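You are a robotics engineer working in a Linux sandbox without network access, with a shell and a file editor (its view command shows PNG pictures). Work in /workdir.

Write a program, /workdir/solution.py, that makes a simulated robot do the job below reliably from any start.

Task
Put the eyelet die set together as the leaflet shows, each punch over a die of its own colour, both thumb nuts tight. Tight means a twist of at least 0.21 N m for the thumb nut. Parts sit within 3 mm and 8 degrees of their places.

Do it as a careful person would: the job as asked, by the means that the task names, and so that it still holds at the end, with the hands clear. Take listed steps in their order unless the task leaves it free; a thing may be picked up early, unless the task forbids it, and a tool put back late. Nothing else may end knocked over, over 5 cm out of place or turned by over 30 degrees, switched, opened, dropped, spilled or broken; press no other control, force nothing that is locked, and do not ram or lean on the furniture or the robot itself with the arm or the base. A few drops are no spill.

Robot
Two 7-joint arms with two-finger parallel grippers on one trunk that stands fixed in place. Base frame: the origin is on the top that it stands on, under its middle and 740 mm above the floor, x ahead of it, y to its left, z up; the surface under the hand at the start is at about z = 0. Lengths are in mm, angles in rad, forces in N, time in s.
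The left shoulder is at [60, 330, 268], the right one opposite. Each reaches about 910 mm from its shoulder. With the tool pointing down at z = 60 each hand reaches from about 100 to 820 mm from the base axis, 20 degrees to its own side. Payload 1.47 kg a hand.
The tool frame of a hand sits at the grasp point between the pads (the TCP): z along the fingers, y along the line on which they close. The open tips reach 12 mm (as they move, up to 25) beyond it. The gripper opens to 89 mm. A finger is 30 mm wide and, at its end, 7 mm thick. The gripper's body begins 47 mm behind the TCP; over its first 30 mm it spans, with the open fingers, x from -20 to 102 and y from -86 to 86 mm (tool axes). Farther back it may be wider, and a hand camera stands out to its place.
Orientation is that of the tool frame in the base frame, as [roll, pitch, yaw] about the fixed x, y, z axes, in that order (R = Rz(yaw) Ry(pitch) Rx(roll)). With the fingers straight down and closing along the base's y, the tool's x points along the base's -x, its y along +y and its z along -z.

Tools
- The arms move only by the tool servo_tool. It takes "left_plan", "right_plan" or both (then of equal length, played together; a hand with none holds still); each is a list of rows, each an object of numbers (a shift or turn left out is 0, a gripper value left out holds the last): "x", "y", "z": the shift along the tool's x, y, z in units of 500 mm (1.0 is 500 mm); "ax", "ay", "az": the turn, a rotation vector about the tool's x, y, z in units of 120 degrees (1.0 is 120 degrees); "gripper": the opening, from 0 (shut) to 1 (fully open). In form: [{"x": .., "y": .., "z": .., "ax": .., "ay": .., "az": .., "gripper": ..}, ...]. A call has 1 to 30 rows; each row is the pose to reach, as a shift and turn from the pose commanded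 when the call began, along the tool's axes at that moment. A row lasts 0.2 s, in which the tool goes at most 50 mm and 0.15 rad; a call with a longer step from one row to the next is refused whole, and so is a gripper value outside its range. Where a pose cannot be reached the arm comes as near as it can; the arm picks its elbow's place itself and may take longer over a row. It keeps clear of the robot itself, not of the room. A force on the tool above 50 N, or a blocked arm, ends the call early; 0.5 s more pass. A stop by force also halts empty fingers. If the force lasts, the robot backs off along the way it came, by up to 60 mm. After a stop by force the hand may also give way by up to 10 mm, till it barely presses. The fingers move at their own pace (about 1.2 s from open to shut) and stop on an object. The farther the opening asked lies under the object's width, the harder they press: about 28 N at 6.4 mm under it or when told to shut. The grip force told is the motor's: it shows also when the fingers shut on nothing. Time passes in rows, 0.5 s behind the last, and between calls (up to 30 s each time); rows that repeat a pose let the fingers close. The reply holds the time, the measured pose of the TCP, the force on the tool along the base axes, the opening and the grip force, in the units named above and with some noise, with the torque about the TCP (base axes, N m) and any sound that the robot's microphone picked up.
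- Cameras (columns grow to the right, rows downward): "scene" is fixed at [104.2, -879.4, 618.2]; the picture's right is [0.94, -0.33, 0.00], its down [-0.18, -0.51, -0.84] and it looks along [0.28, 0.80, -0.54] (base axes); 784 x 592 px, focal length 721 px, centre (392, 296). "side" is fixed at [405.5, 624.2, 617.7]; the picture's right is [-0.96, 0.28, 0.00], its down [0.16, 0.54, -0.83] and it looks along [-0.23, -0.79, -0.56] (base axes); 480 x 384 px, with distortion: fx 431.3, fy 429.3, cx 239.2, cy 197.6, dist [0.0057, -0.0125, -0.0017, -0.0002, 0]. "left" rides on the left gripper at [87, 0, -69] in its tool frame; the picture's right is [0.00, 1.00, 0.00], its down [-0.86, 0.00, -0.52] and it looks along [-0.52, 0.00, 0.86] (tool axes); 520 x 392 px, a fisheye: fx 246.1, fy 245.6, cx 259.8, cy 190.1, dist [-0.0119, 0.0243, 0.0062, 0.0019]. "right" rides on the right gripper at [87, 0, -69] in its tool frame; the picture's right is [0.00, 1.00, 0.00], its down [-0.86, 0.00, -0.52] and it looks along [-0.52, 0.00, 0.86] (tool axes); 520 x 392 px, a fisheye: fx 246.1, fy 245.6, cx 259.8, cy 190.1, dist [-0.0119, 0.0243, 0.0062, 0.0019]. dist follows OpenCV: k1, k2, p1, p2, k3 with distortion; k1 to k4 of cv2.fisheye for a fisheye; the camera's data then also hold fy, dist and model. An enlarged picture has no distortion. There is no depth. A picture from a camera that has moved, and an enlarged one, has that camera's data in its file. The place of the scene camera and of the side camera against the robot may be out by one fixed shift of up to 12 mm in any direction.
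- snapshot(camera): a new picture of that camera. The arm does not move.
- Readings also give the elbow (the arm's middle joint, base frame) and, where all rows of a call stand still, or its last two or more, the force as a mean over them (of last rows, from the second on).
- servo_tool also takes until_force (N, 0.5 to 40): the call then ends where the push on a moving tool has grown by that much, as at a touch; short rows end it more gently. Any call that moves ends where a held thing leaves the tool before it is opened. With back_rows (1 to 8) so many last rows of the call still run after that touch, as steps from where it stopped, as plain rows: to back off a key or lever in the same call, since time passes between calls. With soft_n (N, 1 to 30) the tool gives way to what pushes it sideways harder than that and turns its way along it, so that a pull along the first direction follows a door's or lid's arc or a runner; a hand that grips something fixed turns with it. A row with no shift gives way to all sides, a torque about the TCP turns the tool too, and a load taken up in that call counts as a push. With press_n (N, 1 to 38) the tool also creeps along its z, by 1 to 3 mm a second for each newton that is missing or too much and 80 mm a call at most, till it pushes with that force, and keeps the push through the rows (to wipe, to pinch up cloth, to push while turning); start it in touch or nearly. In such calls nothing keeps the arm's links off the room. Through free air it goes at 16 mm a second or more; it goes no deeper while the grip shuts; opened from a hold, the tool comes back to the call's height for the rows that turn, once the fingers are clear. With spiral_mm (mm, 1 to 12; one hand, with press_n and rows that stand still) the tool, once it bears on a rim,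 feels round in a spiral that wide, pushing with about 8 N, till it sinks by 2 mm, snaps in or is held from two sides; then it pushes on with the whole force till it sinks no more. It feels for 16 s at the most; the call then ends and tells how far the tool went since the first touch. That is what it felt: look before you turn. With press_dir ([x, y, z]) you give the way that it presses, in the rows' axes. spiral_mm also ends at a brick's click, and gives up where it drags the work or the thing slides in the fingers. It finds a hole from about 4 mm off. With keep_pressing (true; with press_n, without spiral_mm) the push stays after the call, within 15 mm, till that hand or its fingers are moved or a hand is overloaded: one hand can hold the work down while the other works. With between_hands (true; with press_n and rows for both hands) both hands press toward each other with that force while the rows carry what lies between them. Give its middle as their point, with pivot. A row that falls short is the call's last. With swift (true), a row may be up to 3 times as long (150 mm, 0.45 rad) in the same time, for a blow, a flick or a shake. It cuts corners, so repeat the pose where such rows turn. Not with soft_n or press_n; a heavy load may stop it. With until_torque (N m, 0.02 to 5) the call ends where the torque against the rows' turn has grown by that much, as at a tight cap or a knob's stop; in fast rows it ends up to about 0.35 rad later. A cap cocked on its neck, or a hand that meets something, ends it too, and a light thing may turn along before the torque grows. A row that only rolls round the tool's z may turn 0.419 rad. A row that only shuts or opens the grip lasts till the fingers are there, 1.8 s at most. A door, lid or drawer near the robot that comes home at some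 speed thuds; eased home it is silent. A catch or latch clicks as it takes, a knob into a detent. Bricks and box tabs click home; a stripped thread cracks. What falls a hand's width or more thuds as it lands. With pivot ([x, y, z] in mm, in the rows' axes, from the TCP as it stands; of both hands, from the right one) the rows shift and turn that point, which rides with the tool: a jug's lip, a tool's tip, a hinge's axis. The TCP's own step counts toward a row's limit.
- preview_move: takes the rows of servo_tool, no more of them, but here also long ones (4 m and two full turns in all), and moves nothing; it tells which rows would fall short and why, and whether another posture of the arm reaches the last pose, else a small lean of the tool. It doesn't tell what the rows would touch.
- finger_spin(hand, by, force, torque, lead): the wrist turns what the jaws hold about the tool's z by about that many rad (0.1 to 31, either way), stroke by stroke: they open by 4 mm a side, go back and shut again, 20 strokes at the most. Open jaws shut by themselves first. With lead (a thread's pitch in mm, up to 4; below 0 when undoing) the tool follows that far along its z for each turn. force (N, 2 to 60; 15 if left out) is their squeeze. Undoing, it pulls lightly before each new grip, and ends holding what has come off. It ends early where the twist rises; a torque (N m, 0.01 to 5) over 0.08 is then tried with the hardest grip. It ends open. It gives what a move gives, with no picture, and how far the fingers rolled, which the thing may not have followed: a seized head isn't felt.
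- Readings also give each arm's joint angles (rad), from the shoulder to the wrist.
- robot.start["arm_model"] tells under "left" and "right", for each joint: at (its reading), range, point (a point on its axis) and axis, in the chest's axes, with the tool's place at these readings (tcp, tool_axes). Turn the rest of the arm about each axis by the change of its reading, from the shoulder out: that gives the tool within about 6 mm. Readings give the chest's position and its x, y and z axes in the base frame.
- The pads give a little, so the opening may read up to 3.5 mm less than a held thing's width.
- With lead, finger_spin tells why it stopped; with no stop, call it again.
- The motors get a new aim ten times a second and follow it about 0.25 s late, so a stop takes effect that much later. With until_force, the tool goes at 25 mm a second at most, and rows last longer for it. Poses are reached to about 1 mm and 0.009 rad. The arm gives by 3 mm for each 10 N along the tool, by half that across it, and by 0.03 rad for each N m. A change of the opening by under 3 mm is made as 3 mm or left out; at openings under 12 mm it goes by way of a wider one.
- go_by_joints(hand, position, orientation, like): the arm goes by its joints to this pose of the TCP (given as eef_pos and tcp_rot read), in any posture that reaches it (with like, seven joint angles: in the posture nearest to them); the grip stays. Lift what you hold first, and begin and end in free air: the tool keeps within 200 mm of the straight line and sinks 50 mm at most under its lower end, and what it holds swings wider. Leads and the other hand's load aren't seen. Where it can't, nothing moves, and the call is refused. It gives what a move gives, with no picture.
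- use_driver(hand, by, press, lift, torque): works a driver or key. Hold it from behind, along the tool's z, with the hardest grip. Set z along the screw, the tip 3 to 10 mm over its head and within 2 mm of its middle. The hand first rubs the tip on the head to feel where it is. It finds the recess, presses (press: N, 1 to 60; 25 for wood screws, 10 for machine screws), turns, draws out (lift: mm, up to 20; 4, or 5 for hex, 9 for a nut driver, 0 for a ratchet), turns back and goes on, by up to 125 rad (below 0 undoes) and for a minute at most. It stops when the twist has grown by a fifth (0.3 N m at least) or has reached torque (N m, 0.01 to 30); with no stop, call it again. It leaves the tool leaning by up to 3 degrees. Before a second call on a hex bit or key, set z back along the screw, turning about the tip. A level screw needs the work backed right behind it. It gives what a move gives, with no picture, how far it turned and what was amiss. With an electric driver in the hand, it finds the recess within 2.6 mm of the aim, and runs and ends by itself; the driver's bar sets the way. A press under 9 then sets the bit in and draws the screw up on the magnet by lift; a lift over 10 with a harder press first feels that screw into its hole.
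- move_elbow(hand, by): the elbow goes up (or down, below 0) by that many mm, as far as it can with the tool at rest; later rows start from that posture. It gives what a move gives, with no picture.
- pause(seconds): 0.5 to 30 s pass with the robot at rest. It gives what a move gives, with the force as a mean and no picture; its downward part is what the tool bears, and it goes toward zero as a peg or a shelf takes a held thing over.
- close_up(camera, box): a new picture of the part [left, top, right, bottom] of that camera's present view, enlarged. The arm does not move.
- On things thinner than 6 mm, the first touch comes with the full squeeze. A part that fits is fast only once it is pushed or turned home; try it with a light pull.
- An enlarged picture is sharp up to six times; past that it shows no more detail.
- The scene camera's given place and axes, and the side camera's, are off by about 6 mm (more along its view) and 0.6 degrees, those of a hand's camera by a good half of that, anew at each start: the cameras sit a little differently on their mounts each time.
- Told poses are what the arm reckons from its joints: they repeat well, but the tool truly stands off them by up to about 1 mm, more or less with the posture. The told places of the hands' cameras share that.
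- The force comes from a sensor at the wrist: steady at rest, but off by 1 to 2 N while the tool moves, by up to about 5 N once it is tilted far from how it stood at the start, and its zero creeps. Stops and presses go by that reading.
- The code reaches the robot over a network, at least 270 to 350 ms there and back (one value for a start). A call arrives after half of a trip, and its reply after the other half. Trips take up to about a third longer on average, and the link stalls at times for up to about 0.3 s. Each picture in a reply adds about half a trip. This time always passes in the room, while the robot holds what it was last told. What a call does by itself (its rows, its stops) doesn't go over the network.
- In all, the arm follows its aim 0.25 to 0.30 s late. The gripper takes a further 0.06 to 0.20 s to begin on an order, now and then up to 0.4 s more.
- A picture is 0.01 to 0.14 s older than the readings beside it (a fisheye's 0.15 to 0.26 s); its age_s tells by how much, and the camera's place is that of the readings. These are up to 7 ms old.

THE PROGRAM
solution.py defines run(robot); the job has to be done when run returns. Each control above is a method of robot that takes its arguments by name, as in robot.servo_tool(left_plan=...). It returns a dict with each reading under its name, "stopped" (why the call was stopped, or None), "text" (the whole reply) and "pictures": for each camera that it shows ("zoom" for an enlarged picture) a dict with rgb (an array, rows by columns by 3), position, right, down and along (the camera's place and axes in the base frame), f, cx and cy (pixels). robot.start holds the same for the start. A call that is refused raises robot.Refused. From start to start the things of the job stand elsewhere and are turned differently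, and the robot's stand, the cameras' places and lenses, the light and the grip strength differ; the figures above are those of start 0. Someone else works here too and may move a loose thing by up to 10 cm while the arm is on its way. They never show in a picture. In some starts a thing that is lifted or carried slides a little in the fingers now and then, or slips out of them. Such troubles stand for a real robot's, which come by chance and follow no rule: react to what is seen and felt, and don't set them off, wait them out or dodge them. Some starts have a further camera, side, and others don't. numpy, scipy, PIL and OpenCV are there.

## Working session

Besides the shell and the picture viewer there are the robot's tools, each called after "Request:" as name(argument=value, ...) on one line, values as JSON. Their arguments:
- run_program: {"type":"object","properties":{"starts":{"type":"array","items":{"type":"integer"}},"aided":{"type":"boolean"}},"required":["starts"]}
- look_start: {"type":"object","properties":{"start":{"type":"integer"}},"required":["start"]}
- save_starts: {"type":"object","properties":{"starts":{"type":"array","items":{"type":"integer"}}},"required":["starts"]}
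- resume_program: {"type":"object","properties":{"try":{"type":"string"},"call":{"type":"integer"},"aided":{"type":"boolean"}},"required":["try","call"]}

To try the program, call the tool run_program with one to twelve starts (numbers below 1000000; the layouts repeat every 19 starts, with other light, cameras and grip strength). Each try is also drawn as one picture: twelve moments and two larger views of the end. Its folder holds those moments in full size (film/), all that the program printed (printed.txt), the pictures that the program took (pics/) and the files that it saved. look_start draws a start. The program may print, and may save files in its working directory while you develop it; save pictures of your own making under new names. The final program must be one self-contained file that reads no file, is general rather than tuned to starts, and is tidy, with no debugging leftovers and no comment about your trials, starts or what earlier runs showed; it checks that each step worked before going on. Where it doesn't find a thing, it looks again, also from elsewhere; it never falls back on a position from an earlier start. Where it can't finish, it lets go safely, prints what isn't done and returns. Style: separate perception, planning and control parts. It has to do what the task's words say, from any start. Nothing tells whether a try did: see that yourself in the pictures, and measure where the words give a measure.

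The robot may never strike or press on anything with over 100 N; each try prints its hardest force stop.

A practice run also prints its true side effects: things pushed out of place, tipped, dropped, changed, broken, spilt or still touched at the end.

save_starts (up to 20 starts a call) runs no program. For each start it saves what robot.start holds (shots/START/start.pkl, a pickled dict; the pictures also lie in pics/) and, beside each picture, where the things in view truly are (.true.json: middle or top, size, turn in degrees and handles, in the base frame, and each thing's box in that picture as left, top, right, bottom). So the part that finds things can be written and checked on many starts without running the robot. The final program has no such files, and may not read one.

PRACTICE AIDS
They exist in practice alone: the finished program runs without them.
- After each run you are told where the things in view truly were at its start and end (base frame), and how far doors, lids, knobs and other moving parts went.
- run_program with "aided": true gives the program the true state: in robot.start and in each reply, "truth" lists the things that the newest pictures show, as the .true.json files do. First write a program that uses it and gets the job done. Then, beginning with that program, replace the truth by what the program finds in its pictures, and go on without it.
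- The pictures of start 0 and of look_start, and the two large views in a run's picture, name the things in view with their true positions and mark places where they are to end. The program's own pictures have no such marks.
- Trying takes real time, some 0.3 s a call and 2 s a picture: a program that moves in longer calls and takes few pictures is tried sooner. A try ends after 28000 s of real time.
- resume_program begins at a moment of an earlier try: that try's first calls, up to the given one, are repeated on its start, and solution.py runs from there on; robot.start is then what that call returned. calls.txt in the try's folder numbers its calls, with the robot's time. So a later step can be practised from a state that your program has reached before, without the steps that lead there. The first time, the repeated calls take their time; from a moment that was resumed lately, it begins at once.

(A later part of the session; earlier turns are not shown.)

```bash
cd /workdir && wc -l src/*.py && ls runs | tail -12 && ls dev
```

```text
    22 src/00_head.py
   163 src/10_geometry.py
   293 src/20_shapes.py
    62 src/25_robot_model.py
   125 src/30_view.py
    75 src/31_fit.py
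   181 src/32_search.py
   182 src/33_find.py
   194 src/34_bench.py
    56 src/40_kinematics.py
   156 src/41_routes.py
   313 src/42_grasps.py
   139 src/50_arm.py
   332 src/51_skills.py
   141 src/60_job.py
  2434 total
026_start2
026_start9
027_start9
028_start18
029_start13
029_start17
030_start17
031_start17
032_start0
032_start18
032_start2
032_start4
base4.py
base4b.py
build.py
calls.py
data.py
ed.py
exp0.py
exp_nut.py
fake.py
kin0.py
lg.sh
lib0.py
main_close.py
main_dev.py
main_survey.py
meas.py
mont.py
par.sh
rec.py
smoke.py
t_blend.py
t_calib.py
t_close.py
t_col.py
t_dieset.py
t_dims.py
t_large.py
t_mosaic.py
t_nut.py
t_plan.py
t_small.py
t_why.py
tr.py
trace.py
v_close.py
```

```bash
cd /workdir && cat src/51_skills.py
```

```text
class Worker:
    """The robot at the bench, with one arm at work and the other parked."""

    NUDGES = ((1.2, 0), (-1.2, 0), (0, 1), (0, -1), (2.4, 0), (-2.4, 0), (3.6, 0), (-3.6, 0))
    SNUG, TWISTS = 0.12, (0.29, 0.27, 0.26, 0.25, 0.24, 0.24, 0.23, 0.23)

    def __init__(self, robot):
        self.arms = [Arm(robot, side) for side in ("right", "left")]
        self.arm, self.bench = self.arms[0], Bench()
        self.way_back, self.disturbed = [], []

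    # Getting about

    def go(self, goal):
        route = plan_route(self.arm, goal, self.arm.body, self.bench.obstacles())
        if route is None:
            self.arm.troubles.append(goal)
            raise OutOfReach("there is no clear way for the arm")
        self.arm.follow(route)

    def park(self, arm):
        if norm(arm.pose[:3, 3] - arm.park[:3, 3]) > 20:
            self.arm = arm
            self.go(arm.park)

    def use(self, arm):
        for other in self.arms:
            if other is not arm:
                self.park(other)
        self.arm = arm

    def descend(self, way):
        """Feel along a way, from its end at travel height down to its first pose."""
        for above, below in zip(way[:0:-1], way[-2::-1]):
            self.way_back.insert(0, above)
            if self.arm.feel(below):
                self.arm.troubles.append(way[0])
                self.disturbed.append(way[0][:3, 3])
                raise Setback("the hand met something on its way down")

    def withdraw(self):
        """Go back up to travel height the way the hand came, gently at first."""
        arm = self.arm
        way, self.way_back = self.way_back[:-1], []
        if way:
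            arm.move(*way, step=10)
        top = arm.body.lifted(arm.pose)
        rise = top[2, 3] - arm.pose[2, 3]
        if rise > 5:
            heights = np.cumsum([3, 5, 7, 10, 15] + [20] * 10)
            with contextlib.suppress(OutOfReach):
                arm.play(list(shift(z=np.r_[heights[heights < rise], rise]) @ arm.pose))

    def recover(self):
        """Come back to an empty hand at travel height, and look over what has been disturbed."""
        arm = self.arm
        if arm.grip:
            arm.set_gap(0)
            if not arm.holds:
                self.disturbed.append(arm.pose[:3, 3])
                arm.grip = None
        self.withdraw()
        if arm.grip:
            self.put_down()
        while self.disturbed:
            self.look_around(self.disturbed.pop())

    # Looking

    def look(self, target, distance, half_width, count, varied=False):
        """Views of the target from up to so many directions."""
        arm, views = self.arm, []
        solids = self.bench.obstacles()
        for tool in plan_looks(arm, target, distance, count, solids, arm.body, varied):
            with contextlib.suppress(OutOfReach):
                self.go(tool)
                views.append(arm.view(target, half_width))
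        return views

    def look_closely(self, target, half_width, count):
        views = self.look(target, max(240, 2.3 * half_width), half_width, count)
        if len(views) < 2:
            raise Setback("the place cannot be seen well")
        return views

    def sweep(self, targets, count=1):
        """Wide views of all the targets on the table that the arm can get a look at."""
        return [view for x, y in targets for view in self.look(np.r_[x, y, 0.0], 380, 165, count)]

    def look_around(self, point):
        """Find anew what lies within a hand's length of the point."""
        point = np.r_[np.clip(point[0], 130, 520), point[1], 10]
        views = self.sweep(point[:2] + 60 * np.array([[1, 1], [1, -1], [-1, -1], [-1, 1]]))
        if views:
            self.bench.update(views, point, 170, 1.0)

    def step_aside(self):
        """Move a wide plate in the hand out of the camera's sight of what is below it."""
        arm, solids = self.arm, self.bench.obstacles()
        tools = arm.pose @ shift(y=[-80, 80, -60, 60])
        costs = postures(arm, tools, solids)[1] + [0, 0, 3, 3]
        costs[arm.body.clearance(tools, solids, 3) < 3] = np.inf
        if np.isinf(costs.min()):
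            arm.troubles.append(arm.pose)
            raise Setback("there is no room to look past the plate")
        arm.move(tools[costs.argmin()])

    def sight_die_set(self, seat):
        """The die set as the camera shows it from where the hand is."""
        arm, bench, here = self.arm, self.bench, self.arm.pose
        if arm.grip and arm.grip.shape in (HOLDER, STRIKER):
            self.step_aside()
        in_the_way = fingers_at(arm.pose, arm.gap)
        if arm.grip:
            in_the_way += Thing(arm.grip.shape, arm.pose @ arm.grip.held).solids
        view = arm.view(apply(bench.shoe, np.multiply(seat.place, [0.5, 0.5, 1])), 115)
        found = fit_die_set(bench.die_set, [view], [solid.grown(2) for solid in in_the_way])
        if found.match < 0.3 or found.evidence < 30:
            self.disturbed.append(bench.die_set.centre)
            raise Setback("the die set is not where it was")
        if arm.pose is not here:
            arm.move(here)
        bench.shoe = levelled(found.pose)
        return found.pose

    def sight_held_part(self, just_gripped=False):
        """Measure how the part sits between the fingers; returns how well the picture matches."""
        arm, grip = self.arm, self.arm.grip
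        if not arm.holds:
            raise Setback(f"the {grip.shape.name} is not in the hand")
        part = Thing(grip.shape, arm.pose @ grip.held)
        view = arm.view(part.centre, grip.shape.reach + 16)
        around = near_solids(self.bench.obstacles(), part.centre, 120)
        found = fit_in_hand(part, view, around + fingers_at(arm.pose, grip.width), just_gripped)
        if found.match > 0.35 and found.evidence > 10:
            arm.grip = replace(grip, held=inverse(arm.pose) @ found.pose)
        return found.match

    def check_seat(self, seat):
        """Make sure that the part is down in its seat; one that is not counts as loose again."""
        bench, middle = self.bench, seat.shape.middle
        expected = Thing(seat.shape, bench.shoe @ seat.pose)
        views = self.look_closely(expected.centre, max(85, seat.shape.reach + 20), 2)
        die_set = fit_die_set(bench.die_set, views, expected.solids)
        part = fit_at_seat(die_set, seat, views)
        error = inverse(die_set.pose @ seat.pose) @ part.pose
        if part.match > 0.3 and norm(apply(error, middle) - middle) + 10 * norm(error[:2, 2]) < 2.5:
            bench.shoe, bench.filled = levelled(die_set.pose), bench.filled + (seat,)
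            return
        if is_convincing(part):
            bench.parts.append(part)
        else:
            self.disturbed.append(expected.centre)
        raise Setback(f"the {seat.shape.name} is not down in its seat")

    # Handling

    def pick(self, part, transfer):
        arm, grip, visit = self.arm, transfer.grip, transfer.pick
        arm.set_gap(visit.gap)
        self.go(visit.hover)
        occluders = self.bench.obstacles(without=part) + fingers_at(arm.pose, arm.gap)
        seen = refine(part, [arm.view(part.centre, part.shape.reach + 30)], [1, 1, 0, 0, 0, 0],
                      occluders, COARSE_TO_FINE[2:-1])
        if seen.match < 0.2 and seen.evidence < -8:
            self.disturbed.append(part.centre)
            raise Setback(f"the {part.shape.name} has been moved")
        correction = (seen.centre - part.centre) * (seen.match > 0.4)
        self.descend([shift(*correction) @ tool for tool in visit.way])
        arm.set_gap(0)
        arm.grip, least_match = grip, 0.0 if part.shape.is_round else 0.45
        if arm.holds:
            self.bench.take(part)
        if not arm.holds or self.sight_held_part(just_gripped=True) < least_match:
            arm.troubles.append(visit.tool)
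            self.disturbed.append(part.centre)
            self.let_go(visit.gap)
            raise Setback(f"the fingers did not get a good hold of the {part.shape.name}")
        self.withdraw()

    def let_go(self, gap):
        self.arm.grip = None
        self.arm.set_gap(gap)
        self.withdraw()

    def put_down(self, rest=None):
        """Leave the held part on the table."""
        arm, shape = self.arm, self.arm.grip.shape
        self.sight_held_part()
        rest, visit = plan_lay_down(arm, rest, self.bench.obstacles())
        self.go(visit.hover)
        if not arm.feel(shift(z=12) @ visit.tool):
            arm.feel(visit.tool, step=2.5)
        self.bench.parts.append(Thing(shape, rest, match=1.0, evidence=500.0))
        self.let_go(visit.gap)

    def hover_over(self, seat):
        """Hold the part high above its seat; returns the visit planned and the seat's pose."""
        arm, place = self.arm, None
        for _ in range(4):
            visit = plan_seating(arm, seat, self.bench, as_it_is=place is not None)
            if visit is None:
                break
            if place is not None and not differ(arm.pose, visit.hover, 20, 0.2):
                return visit, place
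            self.go(visit.hover)
            self.sight_held_part()
            place = self.sight_die_set(seat) @ seat.pose
        raise Setback(f"held like this, the {seat.shape.name} cannot go to its seat")

    def insert(self, seat, place, drop):
        """Lower the part into its seat, feeling for the opening if it meets the rim."""
        arm, offset, nudges = self.arm, np.zeros(3), list(self.NUDGES)
        upright, height = arm.pose, seat.depth + 4
        sideways = frame_along(Z, np.cross(arm.pose[:3, 1], Z))
        for _ in range(len(nudges) + 3):
            arm.move(tool_over(shift(*offset) @ place, height, upright, arm.grip), step=3)
            free = arm.force
            if not arm.feel(tool_over(shift(*offset) @ place, drop, upright, arm.grip), step=2.5):
                return
            reached = (inverse(place) @ arm.pose @ arm.grip.held)[2, 3]
            if reached < max(*seat.drops, 0) + 2:
                return
            push, height = arm.force - free, reached + 3
            if norm(push[:2]) > max(1.5, 0.3 * abs(push[2])):
                offset = offset + 0.6 * unit(push * [1, 1, 0])
            elif nudges:
                offset = rotate(sideways, [*nudges.pop(0), 0])
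            arm.move(shift(z=3) @ arm.pose, step=3)
        raise Setback(f"the {seat.shape.name} does not go in")

    def set_in(self, seat):
        """Take the held part to its seat and leave it there."""
        arm = self.arm
        visit, place = self.hover_over(seat)
        arm.move(tool_over(place, (inverse(place) @ arm.pose @ arm.grip.held)[2, 3], arm.pose,
                           arm.grip), step=10)
        if arm.feel(tool_over(place, seat.depth + 8, arm.pose, arm.grip)):
            raise Setback("the hand met something above the seat")
        self.sight_held_part()
        place = self.sight_die_set(seat) @ seat.pose
        self.insert(seat, place, visit.drop)
        if seat.shape is NUT:
            self.start_thread(place)
        self.let_go(visit.gap)

    def start_thread(self, place):
        """Give the nut that bears on its stud a first turn, about its own axis."""
        arm = self.arm
        _, angle = plan_stroke(arm, arm.grip, place, self.bench.obstacles())
        angles = np.arange(0.12, angle + 0.06, 0.12)
        places = arm.pose @ arm.grip.held @ turn(Z, -angles)
        places = shift(z=-THREAD_LEAD * angles) @ places
        arm.play(list(places @ inverse(arm.grip.held)), until_torque=self.SNUG)

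    # Turning the nuts

    def reach_for_nut(self, seat):
        """Bring the better placed hand over the nut.

        Returns its pose for turning the nut, and the angle by which it can turn from there.
        """
        down = shift(*seat.place[:2], COLLAR_TOP)
        strokes = {arm: plan_stroke(arm, TURNING_GRIP, self.bench.shoe @ down,
                                    self.bench.obstacles()) for arm in self.arms}
        arm = max(strokes, key=lambda arm: min(strokes[arm][1], 2.0) + 0.1 * (arm is self.arm))
        start, stroke = strokes[arm]
        if stroke < 1:
            raise Setback("there is no room to turn the nut")
        self.use(arm)
        arm.set_gap(TURNING_GAP)
        self.go(arm.body.lifted(start @ inverse(TURNING_GRIP.held), TRAVEL_HEIGHT + 10))
        return tool_over(self.sight_die_set(seat) @ down, 0.0, arm.pose, TURNING_GRIP), stroke

    def feel_nut(self, tool):
        """Touch the nut's top with the finger tips; returns its height above its final place."""
        arm, gap = self.arm, 13.0
        level = (tool @ TURNING_GRIP.held)[2, 3] + NUT.height + tip_reach(gap) - tool[2, 3]
        above = shift(z=level + 11) @ tool
        arm.move(above, step=10)
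        arm.set_gap(gap)
        touched = arm.feel(shift(z=level - 3) @ tool, step=2)
        height = arm.pose[2, 3] - tool[2, 3] - level
        arm.move(above, step=10)
        arm.set_gap(TURNING_GAP)
        if not touched:
            raise Setback("the nut is not on its stud")
        return height

    @contextlib.contextmanager
    def holding_nut(self):
        """Grip the nut for one stroke, and turn the open hand back after it."""
        arm, start, wrist = self.arm, self.arm.pose, self.arm.joints[6]
        try:
            arm.set_gap(0)
            if abs(arm.gap - NUT.grip_width) > 3:
                raise Setback("the fingers did not close on the nut")
            yield
        finally:
            arm.set_gap(TURNING_GAP)
        arm.screw(-abs(arm.joints[6] - wrist), 0.4)
        arm.move(start)

    def run_nut(self, seat, clearance):
        """Run the nut down until it is only so far above its final place, or comes snug."""
        tool, stroke = self.reach_for_nut(seat)
        for _ in range(3):
            angle = (self.feel_nut(tool) - clearance) / THREAD_LEAD
            if angle < 2.5:
                return True
            self.descend([tool, self.arm.pose])
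            count = int(angle / stroke) + 1
            for _ in range(count):
                with self.holding_nut():
                    if self.arm.screw(angle / count, 0.3, until_torque=self.SNUG):
                        return True
        raise Setback("the nut does not go down")

    def tighten(self, seat):
        """Turn the nut on in small steps until the wrist has shown thrice that it is tight."""
        tool, _ = self.reach_for_nut(seat)
        arm, proofs = self.arm, 0
        self.descend([tool, arm.pose])
        for twist in self.TWISTS:
            untwisted = arm.moment[2]
            with self.holding_nut():
                for _ in range(18):
                    arm.screw(0.055, 0.3)
                    proofs += arm.moment[2] - untwisted > twist
                    if proofs == 3:
                        return True
        raise Setback("the nut does not come tight")
```

```bash
cd /workdir && cat src/42_grasps.py src/60_job.py
```

```text
@dataclass(eq=False)
class Grip:
    """A part's pose in the tool frame, the width between the pads, and a cost for weakness."""

    shape: Shape
    held: np.ndarray
    width: float
    cost: float = 0.0
    fits_seat: bool = True

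    def load(self):
        skin = apply(self.held, self.shape.skin)
        return Body(np.c_[skin, np.zeros(len(skin))])

    def body(self):
        return Body(np.vstack([hand_spheres(self.width), self.load.spheres]))


def held_across(shape, anchor, depth, x=0.0, lean=0.0):
    """The part's pose in the hand with a height of its axis so deep behind the finger tips."""
    place = shift(x, 0, tip_reach(shape.grip_width) - depth)
    return place @ turn(Y, np.radians(lean)) @ turn(X, np.pi) @ shift(z=-anchor)


TURNING_GRIP = Grip(NUT, held_across(NUT, 3.0, 0.0), NUT.grip_width)
TURNING_GAP = NUT.grip_width + 12


def side_grips(shape):
    """Grips across the part, with its axis leaning in the plane of the pads."""
    low, high = shape.grip_span
    tip = tip_reach(shape.grip_width)
    contact = np.outer(np.arange(low + 0.25, high, 0.5), Z)
    anchors = {(low + high) / 2, max((low + high) / 2, high - 8)}
    leans = [0, 15, 30, 40, 50, 60, 75, 90, 105, 120, 135] if shape.is_round else [0, 15, 28]
    leans = sorted({sign * lean for lean in leans for sign in (-1, 1)})
    offsets, depths = np.arange(-3, 4) * 3.5, (2, 3.3, 5, 8, 12)
    for anchor, lean, x, depth in itertools.product(sorted(anchors), leans, offsets, depths):
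        held = held_across(shape, anchor, depth, x, lean)
        points = apply(held, contact)
        inside = np.minimum(PAD_HALF_WIDTH - 1 - np.abs(points[:, 0]), tip - points[:, 2])
        hold = 0.5 * ramp(inside, 1, 4).sum()
        if hold > 4.4:
            weakness = max(0.0, 1 - hold / min(high - low - 2.5, 18))
            cost = 10 * weakness + 0.15 * abs(x) + 0.06 * abs(lean) + 0.05 * depth
            cost += 3 * (lean != 0 and not shape.is_round)
            yield Grip(shape, held, shape.grip_width, cost, shape is not NUT or lean == 0)


def end_grips(shape):
    """Grips on the two faces of a round part's thickest piece, for parts in a tight spot."""
    low, high = shape.grip_span
    radii = shape.profile[:, 0]
    neck = radii[radii < radii.max()].max(initial=0)
    depth = -(neck + 1.3) if neck else 3.0
    if radii.max() + depth > 2.5:
        for angle, x in itertools.product((-np.pi / 2, np.pi / 2), (0, -5, 5, -10, 10)):
            held = (shift(x, 0, tip_reach(high - low) - depth) @ turn(X, angle)
                    @ shift(z=-(low + high) / 2))
            yield Grip(shape, held, high - low, 20 + 0.3 * abs(x), False)


@functools.lru_cache(maxsize=None)
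def grips_for(shape):
    """All the ways to hold a part, the best first."""
    grips = list(side_grips(shape))
    if shape.is_round:
        grips += end_grips(shape)
    elif shape is HOLDER:
        grips += [replace(grip, held=grip.held @ turn(Z, np.pi)) for grip in grips]
    return sorted(grips, key=lambda grip: grip.cost)


def alike_poses(shape, frame):
    """The poses in which the part cannot be told from itself in this one."""
    if not shape.is_round:
        return frame @ turn(Z, circle_angles(1 if shape is HOLDER else 2))
    axis = frame[:3, 2]
    toward = Z if abs(axis[2]) < 0.995 else frame[:3, 0]
    frames = frame_along(axis, toward, frame[:3, 3]) @ turn(Z, circle_angles(24))
    if shape.has_equal_ends:
        return np.vstack([frames, frames @ shift(z=shape.height) @ turn(X, np.pi)])
    return frames


@dataclass
class Goals:
    """Poses in which a part may be let go, with the height it then falls and a cost for that."""

    places: np.ndarray
    drops: np.ndarray
    costs: np.ndarray

    @classmethod
    def above(cls, places, drops):
        lifted = np.vstack([shift(z=drop) @ places for drop in drops])
        return cls(lifted, np.repeat(drops, len(places)),
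                   np.repeat(1.5 * np.arange(len(drops)), len(places)))


@dataclass
class Visit:
    """The hand at a low pose with its fingers open by the gap, and its way to travel height."""

    way: list
    gap: float
    drop: float
    cost: float

    @property
    def tool(self):
        return self.way[0]

    @property
    def hover(self):
        return self.way[-1]


def ways_up(tool, body, may_slant):
    """Ways from a low pose to travel height: straight up, or first back along the fingers."""
    yield [tool, body.lifted(tool)]
    for back in (60, 130) if may_slant else ():
        free = shift(z=15) @ tool
        out = free @ shift(z=-back)
        yield [tool, free, out, body.lifted(out)]


def way_is_clear(arm, way, grip, gap, solids, least):
    """Whether the open hand, and the part in the closed one, can go along the way."""
    tools = np.stack([tool for a, b in zip(way, way[1:]) for tool in between(a, b, 9.0, 1.0)])
    return (hand_body(gap).clearance(tools, solids, least).min() >= least
            and grip.load.clearance(tools[1:], MAST[1:], 2).min() >= 2
            and np.isfinite(postures(arm, np.stack(way[1:]), solids)[1]).all())


def best_visit(arm, grip, goals, solids, part=None, margin=1.2):
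    """The best way to let the part go at one of the goals, or to take it if it is handed in."""
    tools = goals.places @ inverse(grip.held)
    index = np.flatnonzero(tools[:, 2, 2] < -0.3)
    index = index[hand_body(grip.width).clearance(tools[index], [TABLE], margin) >= margin]
    if not len(index):
        return None
    around = near_solids(solids, tools[0, :3, 3], 340)
    index = index[hand_body(grip.width).clearance(tools[index], around, margin) >= margin]
    least, openings = (margin + 1.3, ((14, 0), (8, 1))) if part else (margin + 0.3, ((7, 0),))
    options = []
    for opening, surcharge in openings:
        hand, own = hand_body(grip.width + opening), part.solids if part else []
        free = index[hand.clearance(tools[index], around + own, margin) >= margin]
        room = hand.clearance(shift(z=4) @ tools[free], around, 5.2)
        options += [(i, grip.width + opening, goals.costs[i] + surcharge + 1.5 * (5.2 - clear))
                    for i, clear in zip(free, room) if clear >= least]
    if not options:
        return None
    index, gaps, costs = map(np.array, zip(*options))
    joints, strain = postures(arm, tools[index], solids)
    costs += strain + 0.3 * effort(joints, arm.joints) + 2 * np.arccos(-tools[index, 2, 2].clip(-1))
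    costs += 5 * out_of_sight(apply(goals.places[0], grip.shape.middle), tools[index], around)
    for k in np.argsort(costs)[:min(8, np.isfinite(costs).sum())]:
        for way in ways_up(tools[index[k]], grip.body, part is not None):
            if way_is_clear(arm, way, grip, gaps[k], solids, least):
                return Visit(way, gaps[k], goals.drops[index[k]], costs[k] + 2 * (len(way) - 2))
    return None


@dataclass
class Transfer:
    """How a part is gripped and taken, and where it is put down if it does not go to its seat."""

    grip: Grip
    pick: Visit
    cost: float
    rest: np.ndarray = None


def plan_transfer(arm, part, grips, goals, solids, choices=8):
    """The best of the first few grips that can both take the part and let it go at a goal."""
    picks, transfers = Goals.above(alike_poses(part.shape, part.pose), [0.0]), []
    for grip in grips:
        if (goals.places @ inverse(grip.held))[:, 2, 2].min() > -0.3:
            continue
        pick = best_visit(arm, grip, picks, solids, part)
        place = pick and best_visit(arm, grip, goals, solids)
        if place:
            transfers.append(Transfer(grip, pick, grip.cost + pick.cost + place.cost))
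        if len(transfers) == choices:
            break
    return min(transfers, key=lambda transfer: transfer.cost, default=None)


def plan_stroke(arm, grip, place, solids):
    """For a nut: its pose at the start of the longest clear clockwise turn, and that angle."""
    places = alike_poses(NUT, place)[:24][::-1]
    tools = places @ inverse(grip.held)
    joints, costs = postures(arm, tools, solids)
    clear = hand_body(TURNING_GAP).clearance(shift(z=4) @ tools, solids, 5) >= 5
    clear &= np.isfinite(costs) & (np.abs(joints[:, 6]) < 2.5)
    goes_on = clear & np.roll(clear, -1) & (np.abs(np.roll(joints[:, 6], -1) - joints[:, 6]) < 1)
    lengths = [np.argmin(np.roll(goes_on, -first)) for first in range(len(places))]
    return places[np.argmax(lengths)], max(lengths) // 2 * np.pi / 6


def seat_goals(seat, shoe):
    return Goals.above(alike_poses(seat.shape, shoe @ seat.pose), seat.drops)


def plan_seating(arm, seat, bench, as_it_is):
    """How to let the held part go in its seat; if so wished, without turning it any more."""
    grip, solids, place = arm.grip, bench.obstacles(), bench.shoe @ seat.pose
    anyhow = seat_goals(seat, bench.shoe)
    if seat.shape is NUT:
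        anyhow = Goals.above(plan_stroke(arm, grip, place, solids)[0][None], seat.drops)
    unturned = Goals.above(tool_over(place, 0.0, arm.pose, grip)[None] @ grip.held, seat.drops)
    return (as_it_is and best_visit(arm, grip, unturned, solids)
            or best_visit(arm, grip, anyhow, solids)
            or best_visit(arm, grip, anyhow, solids, margin=0.2))


def rest_goals(shape, rest):
    return Goals.above(alike_poses(shape, rest), (0.8, 2.5, 4.0))


def stances(shape):
    """How the part may be left on the table, each with tool poses that it may need there."""
    if not shape.is_round:
        tool = inverse(grips_for(shape)[0].held)
        return [(stance, [stance @ tool]) for stance in turn(Z, circle_angles(8))]
    anchor = np.mean(shape.grip_span)
    leaning = inverse(np.stack([held_across(shape, anchor, 3, -7, 33),
                                held_across(shape, anchor, 3, 5, -55)]))
    upright = [(np.eye(4), np.vstack([way @ leaning for way in turn(Z, circle_angles(8))]))]
    if shape in (COLLAR, NUT):
        return upright
    on_side = Relief([]).settle(Thing(shape, turn(Y, np.pi / 2) @ shift(*-shape.middle)))
    lying = [(stance, stance @ turn(Z, [0, np.pi]) @ leaning)
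             for stance in turn(Z, circle_angles(8)) @ on_side]
    return lying if shape in PUNCHES else upright + lying


def resting_poses(shape, arms, solids):
    """For each stance, the part's pose at a handy place with room for it and for the hand."""
    spots = pose(position=grid(np.arange(150, 501, 16), np.arange(-320, 321, 16), [0]))
    around = [solid for solid in solids if solid is not TABLE]
    footprint = Body(np.c_[shape.skin, np.zeros(len(shape.skin))])
    scores, poses = [], []
    for stance, tools in stances(shape):
        room = footprint.clearance(spots @ stance, around, 40)
        index = np.repeat(np.flatnonzero(room > 6), len(tools))
        if not len(index):
            continue
        tools = spots[index] @ np.resize(tools, (len(index), 4, 4))
        merit = room[index] + 4 * hand_body(shape.grip_width + 14).clearance(tools, around, 12)
        merit -= 0.04 * norm(spots[index, :3, 3] - [320, 0, 0])
        best = np.argsort(-merit)[:200]
        strain = np.minimum([postures(arm, tools[best], solids)[1] for arm in arms], 50)
        merit = merit[best] - strain.min(0) - 0.1 * strain.max(0)
        scores.append(merit.max() + 100 * (stance[2, 2] > 0.9))
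        poses.append(spots[index[best[merit.argmax()]]] @ stance)
    return [poses[index] for index in np.argsort(scores)[::-1]]


def plan_move(arm, arms, part, seat, bench, stops):
    """The arm's next transfer of a part that gets to its seat with so many stops at most.

    From a stop on the table, any of the arms may take the part on.
    """
    shape, solids = part.shape, bench.obstacles(without=part)
    seating = [grip for grip in grips_for(shape) if grip.fits_seat]
    rests = resting_poses(shape, arms, solids) if stops else []

    @functools.cache
    def leads_on(index, stops):
        return any(onward(other, Thing(shape, rests[index]), fewer, 1)
                   for fewer in range(stops + 1) for other in arms)

    def onward(mover, thing, stops, choices):
        if stops == 0:
            goals = seat_goals(seat, bench.shoe)
            return plan_transfer(mover, thing, seating, goals, solids, choices)
        for index, rest in enumerate(rests):
            if leads_on(index, stops - 1):
                goals = rest_goals(shape, rest)
                first = plan_transfer(mover, thing, grips_for(shape), goals, solids, choices)
                if first:
                    return replace(first, rest=rest)
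        return None

    return onward(arm, part, stops, 8)


def plan_lay_down(arm, rest, solids):
    """Where and how to leave the part in the hand: in this pose if it can be, else as it comes."""
    grip = arm.grip
    rests = resting_poses(grip.shape, [arm], solids)
    for place in [rest] * (rest is not None) + rests:
        visit = best_visit(arm, grip, rest_goals(grip.shape, place), solids)
        if visit:
            return place, visit
    spot = rests[0][:3, 3] if rests else arm.pose[:3, 3]
    sunk = shift(*(spot - 500 * Z - apply(arm.pose @ grip.held, grip.shape.middle))) @ arm.pose
    tool = grip.body.lifted(sunk, 1.0)
    return tool @ grip.held, Visit([tool, grip.body.lifted(tool)], grip.width + 7, 0.0, 0.0)


def tool_over(place, height, tool, grip):
    """The tool pose, nearest to this one, that has the held part square above the place."""
    heading = (inverse(place) @ tool @ grip.held)[:2, 0]
    spin = np.arctan2(heading[1], heading[0])
    if not grip.shape.is_round:
        spin = np.round(spin / np.pi) * np.pi
    return place @ shift(z=height) @ turn(Z, spin) @ inverse(grip.held)
# ======================================================================================
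# The job
# ======================================================================================

class Job:
    """The leaflet's steps in their order, each tried again after a setback."""

    ATTEMPTS, SURVEYS, ARM_CHANGE = 10, 5, 6.0
    SURVEY_ROWS, SURVEY_COLUMNS = (490, 300, 110), {"left": (410, 280, 150),
                                                    "right": (20, -110, -240, -370, -500)}

    def __init__(self, robot):
        self.worker = Worker(robot)
        self.bench, self.surveys, self.tight = self.worker.bench, 0, set()

    def persist(self, action, *arguments):
        """Repeat an action until it reports that it is done."""
        for _ in range(self.ATTEMPTS):
            try:
                self.worker.recover()
                if action(*arguments):
                    return True
            except (Setback, self.worker.arm.robot.Refused) as setback:
                print(f"Trying again: {setback}")
        return False

    def survey(self):
        """Look over the whole bench with both hands; later surveys add views from elsewhere."""
        worker, bench, views = self.worker, self.bench, []
        if self.surveys == self.SURVEYS:
            return False
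        self.surveys += 1
        for arm in worker.arms[::-1]:
            worker.use(arm)
            targets = [(x, y) for row, x in enumerate(self.SURVEY_ROWS)
                       for y in self.SURVEY_COLUMNS[arm.side][::(-1) ** row]]
            own = worker.sweep(targets, 1 if self.surveys == 1 else 2)
            arm.camera.balance(own)
            views += own
        if not bench.find_die_set(views, bench.AREA):
            raise Setback("the die shoe is not to be seen")
        for arm in worker.arms:
            if not any(self.calibrate(arm) for _ in range(3)):
                raise Setback(f"the {arm.side} camera could not be calibrated")
        bench.take_stock(views)
        return True

    def calibrate(self, arm):
        """Find out, once, how the arm's camera sits on its mount; returns whether it is known."""
        if not arm.camera.is_calibrated:
            self.worker.use(arm)
            views = self.worker.look(self.bench.shoe[:3, 3] + 30 * Z, 300, 122, 5, varied=True)
            found = calibrate(arm.camera, self.bench.die_set, views) if len(views) > 2 else None
            if found and found.match > 0.45:
                arm.camera.is_calibrated, self.bench.shoe = True, found.pose
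        return arm.camera.is_calibrated

    def choose(self, parts, seat, arms):
        """The part, the arm and the move that get the seat filled best, or None."""
        for stops in range(3):
            options = [(part, arm, plan_move(arm, self.worker.arms, part, seat, self.bench, stops))
                       for part in parts for arm in arms]
            costs = [move.cost + self.ARM_CHANGE * (arm is not self.worker.arm) if move else np.inf
                     for _, arm, move in options]
            if min(costs) < np.inf:
                return options[np.argmin(costs)]
        return None

    def fill(self, seat):
        """Bring a part one move nearer to the seat; returns whether it is in."""
        worker, bench = self.worker, self.bench
        parts = bench.candidates(seat)
        if not parts:
            self.survey()
            return False
        nearest = min(worker.arms, key=lambda arm: norm(arm.kinematics.shoulder - parts[0].centre))
        expected, arm, _ = self.choose(parts, seat, worker.arms) or (parts[0], nearest, None)
        worker.use(arm)
        views = worker.look_closely(expected.centre, max(85, seat.shape.reach + 25), 3)
        part = bench.inspect(expected, views)
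        if part is None:
            if is_convincing(expected):
                worker.disturbed.append(expected.centre)
            raise Setback(f"there is no {seat.shape.name} where one was expected")
        choice = self.choose([part], seat, [arm])
        if choice is None:
            raise Setback(f"the {seat.shape.name} cannot be gripped where it lies")
        move = choice[-1]
        worker.pick(part, move)
        if move.rest is not None:
            worker.put_down(move.rest)
            return False
        worker.set_in(seat)
        worker.check_seat(seat)
        return True

    def fasten(self):
        """Bring the nuts down evenly, so that the plate does not tip, and tighten them by turns."""
        first, second = NUT_SEATS
        for seat, clearance in ((first, 1.0), (second, -1.5), (first, -1.5)):
            if not self.persist(self.worker.run_nut, seat, clearance):
                return
        for seat in (first, second, first):
            self.tight.discard(seat)
            if self.persist(self.worker.tighten, seat):
                self.tight.add(seat)

    def work(self):
        if not self.persist(self.survey):
            return
        for step in STEPS:
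            for seat in step * 2:
                if seat not in self.bench.filled:
                    self.persist(self.fill, seat)
            if any(seat not in self.bench.filled for seat in step):
                return
        self.fasten()

    def leave(self):
        for arm in self.worker.arms:
            self.worker.park(arm)
        return True

    def report(self):
        for seat in SEATS:
            if seat not in self.bench.filled:
                print(f"Not done: the {seat.shape.name} at {seat.place[0]} mm is not in place.")
            elif seat.shape is NUT and seat not in self.tight:
                print(f"Not done: the thumb nut at {seat.place[0]} mm is not tight.")
        if len(self.tight) == len(NUT_SEATS):
            print("The die set is together and both nuts are tight.")


def run(robot):
    job = Job(robot)
    try:
        job.work()
    finally:
        job.worker.disturbed.clear()
        job.persist(job.leave)
        job.report()
```

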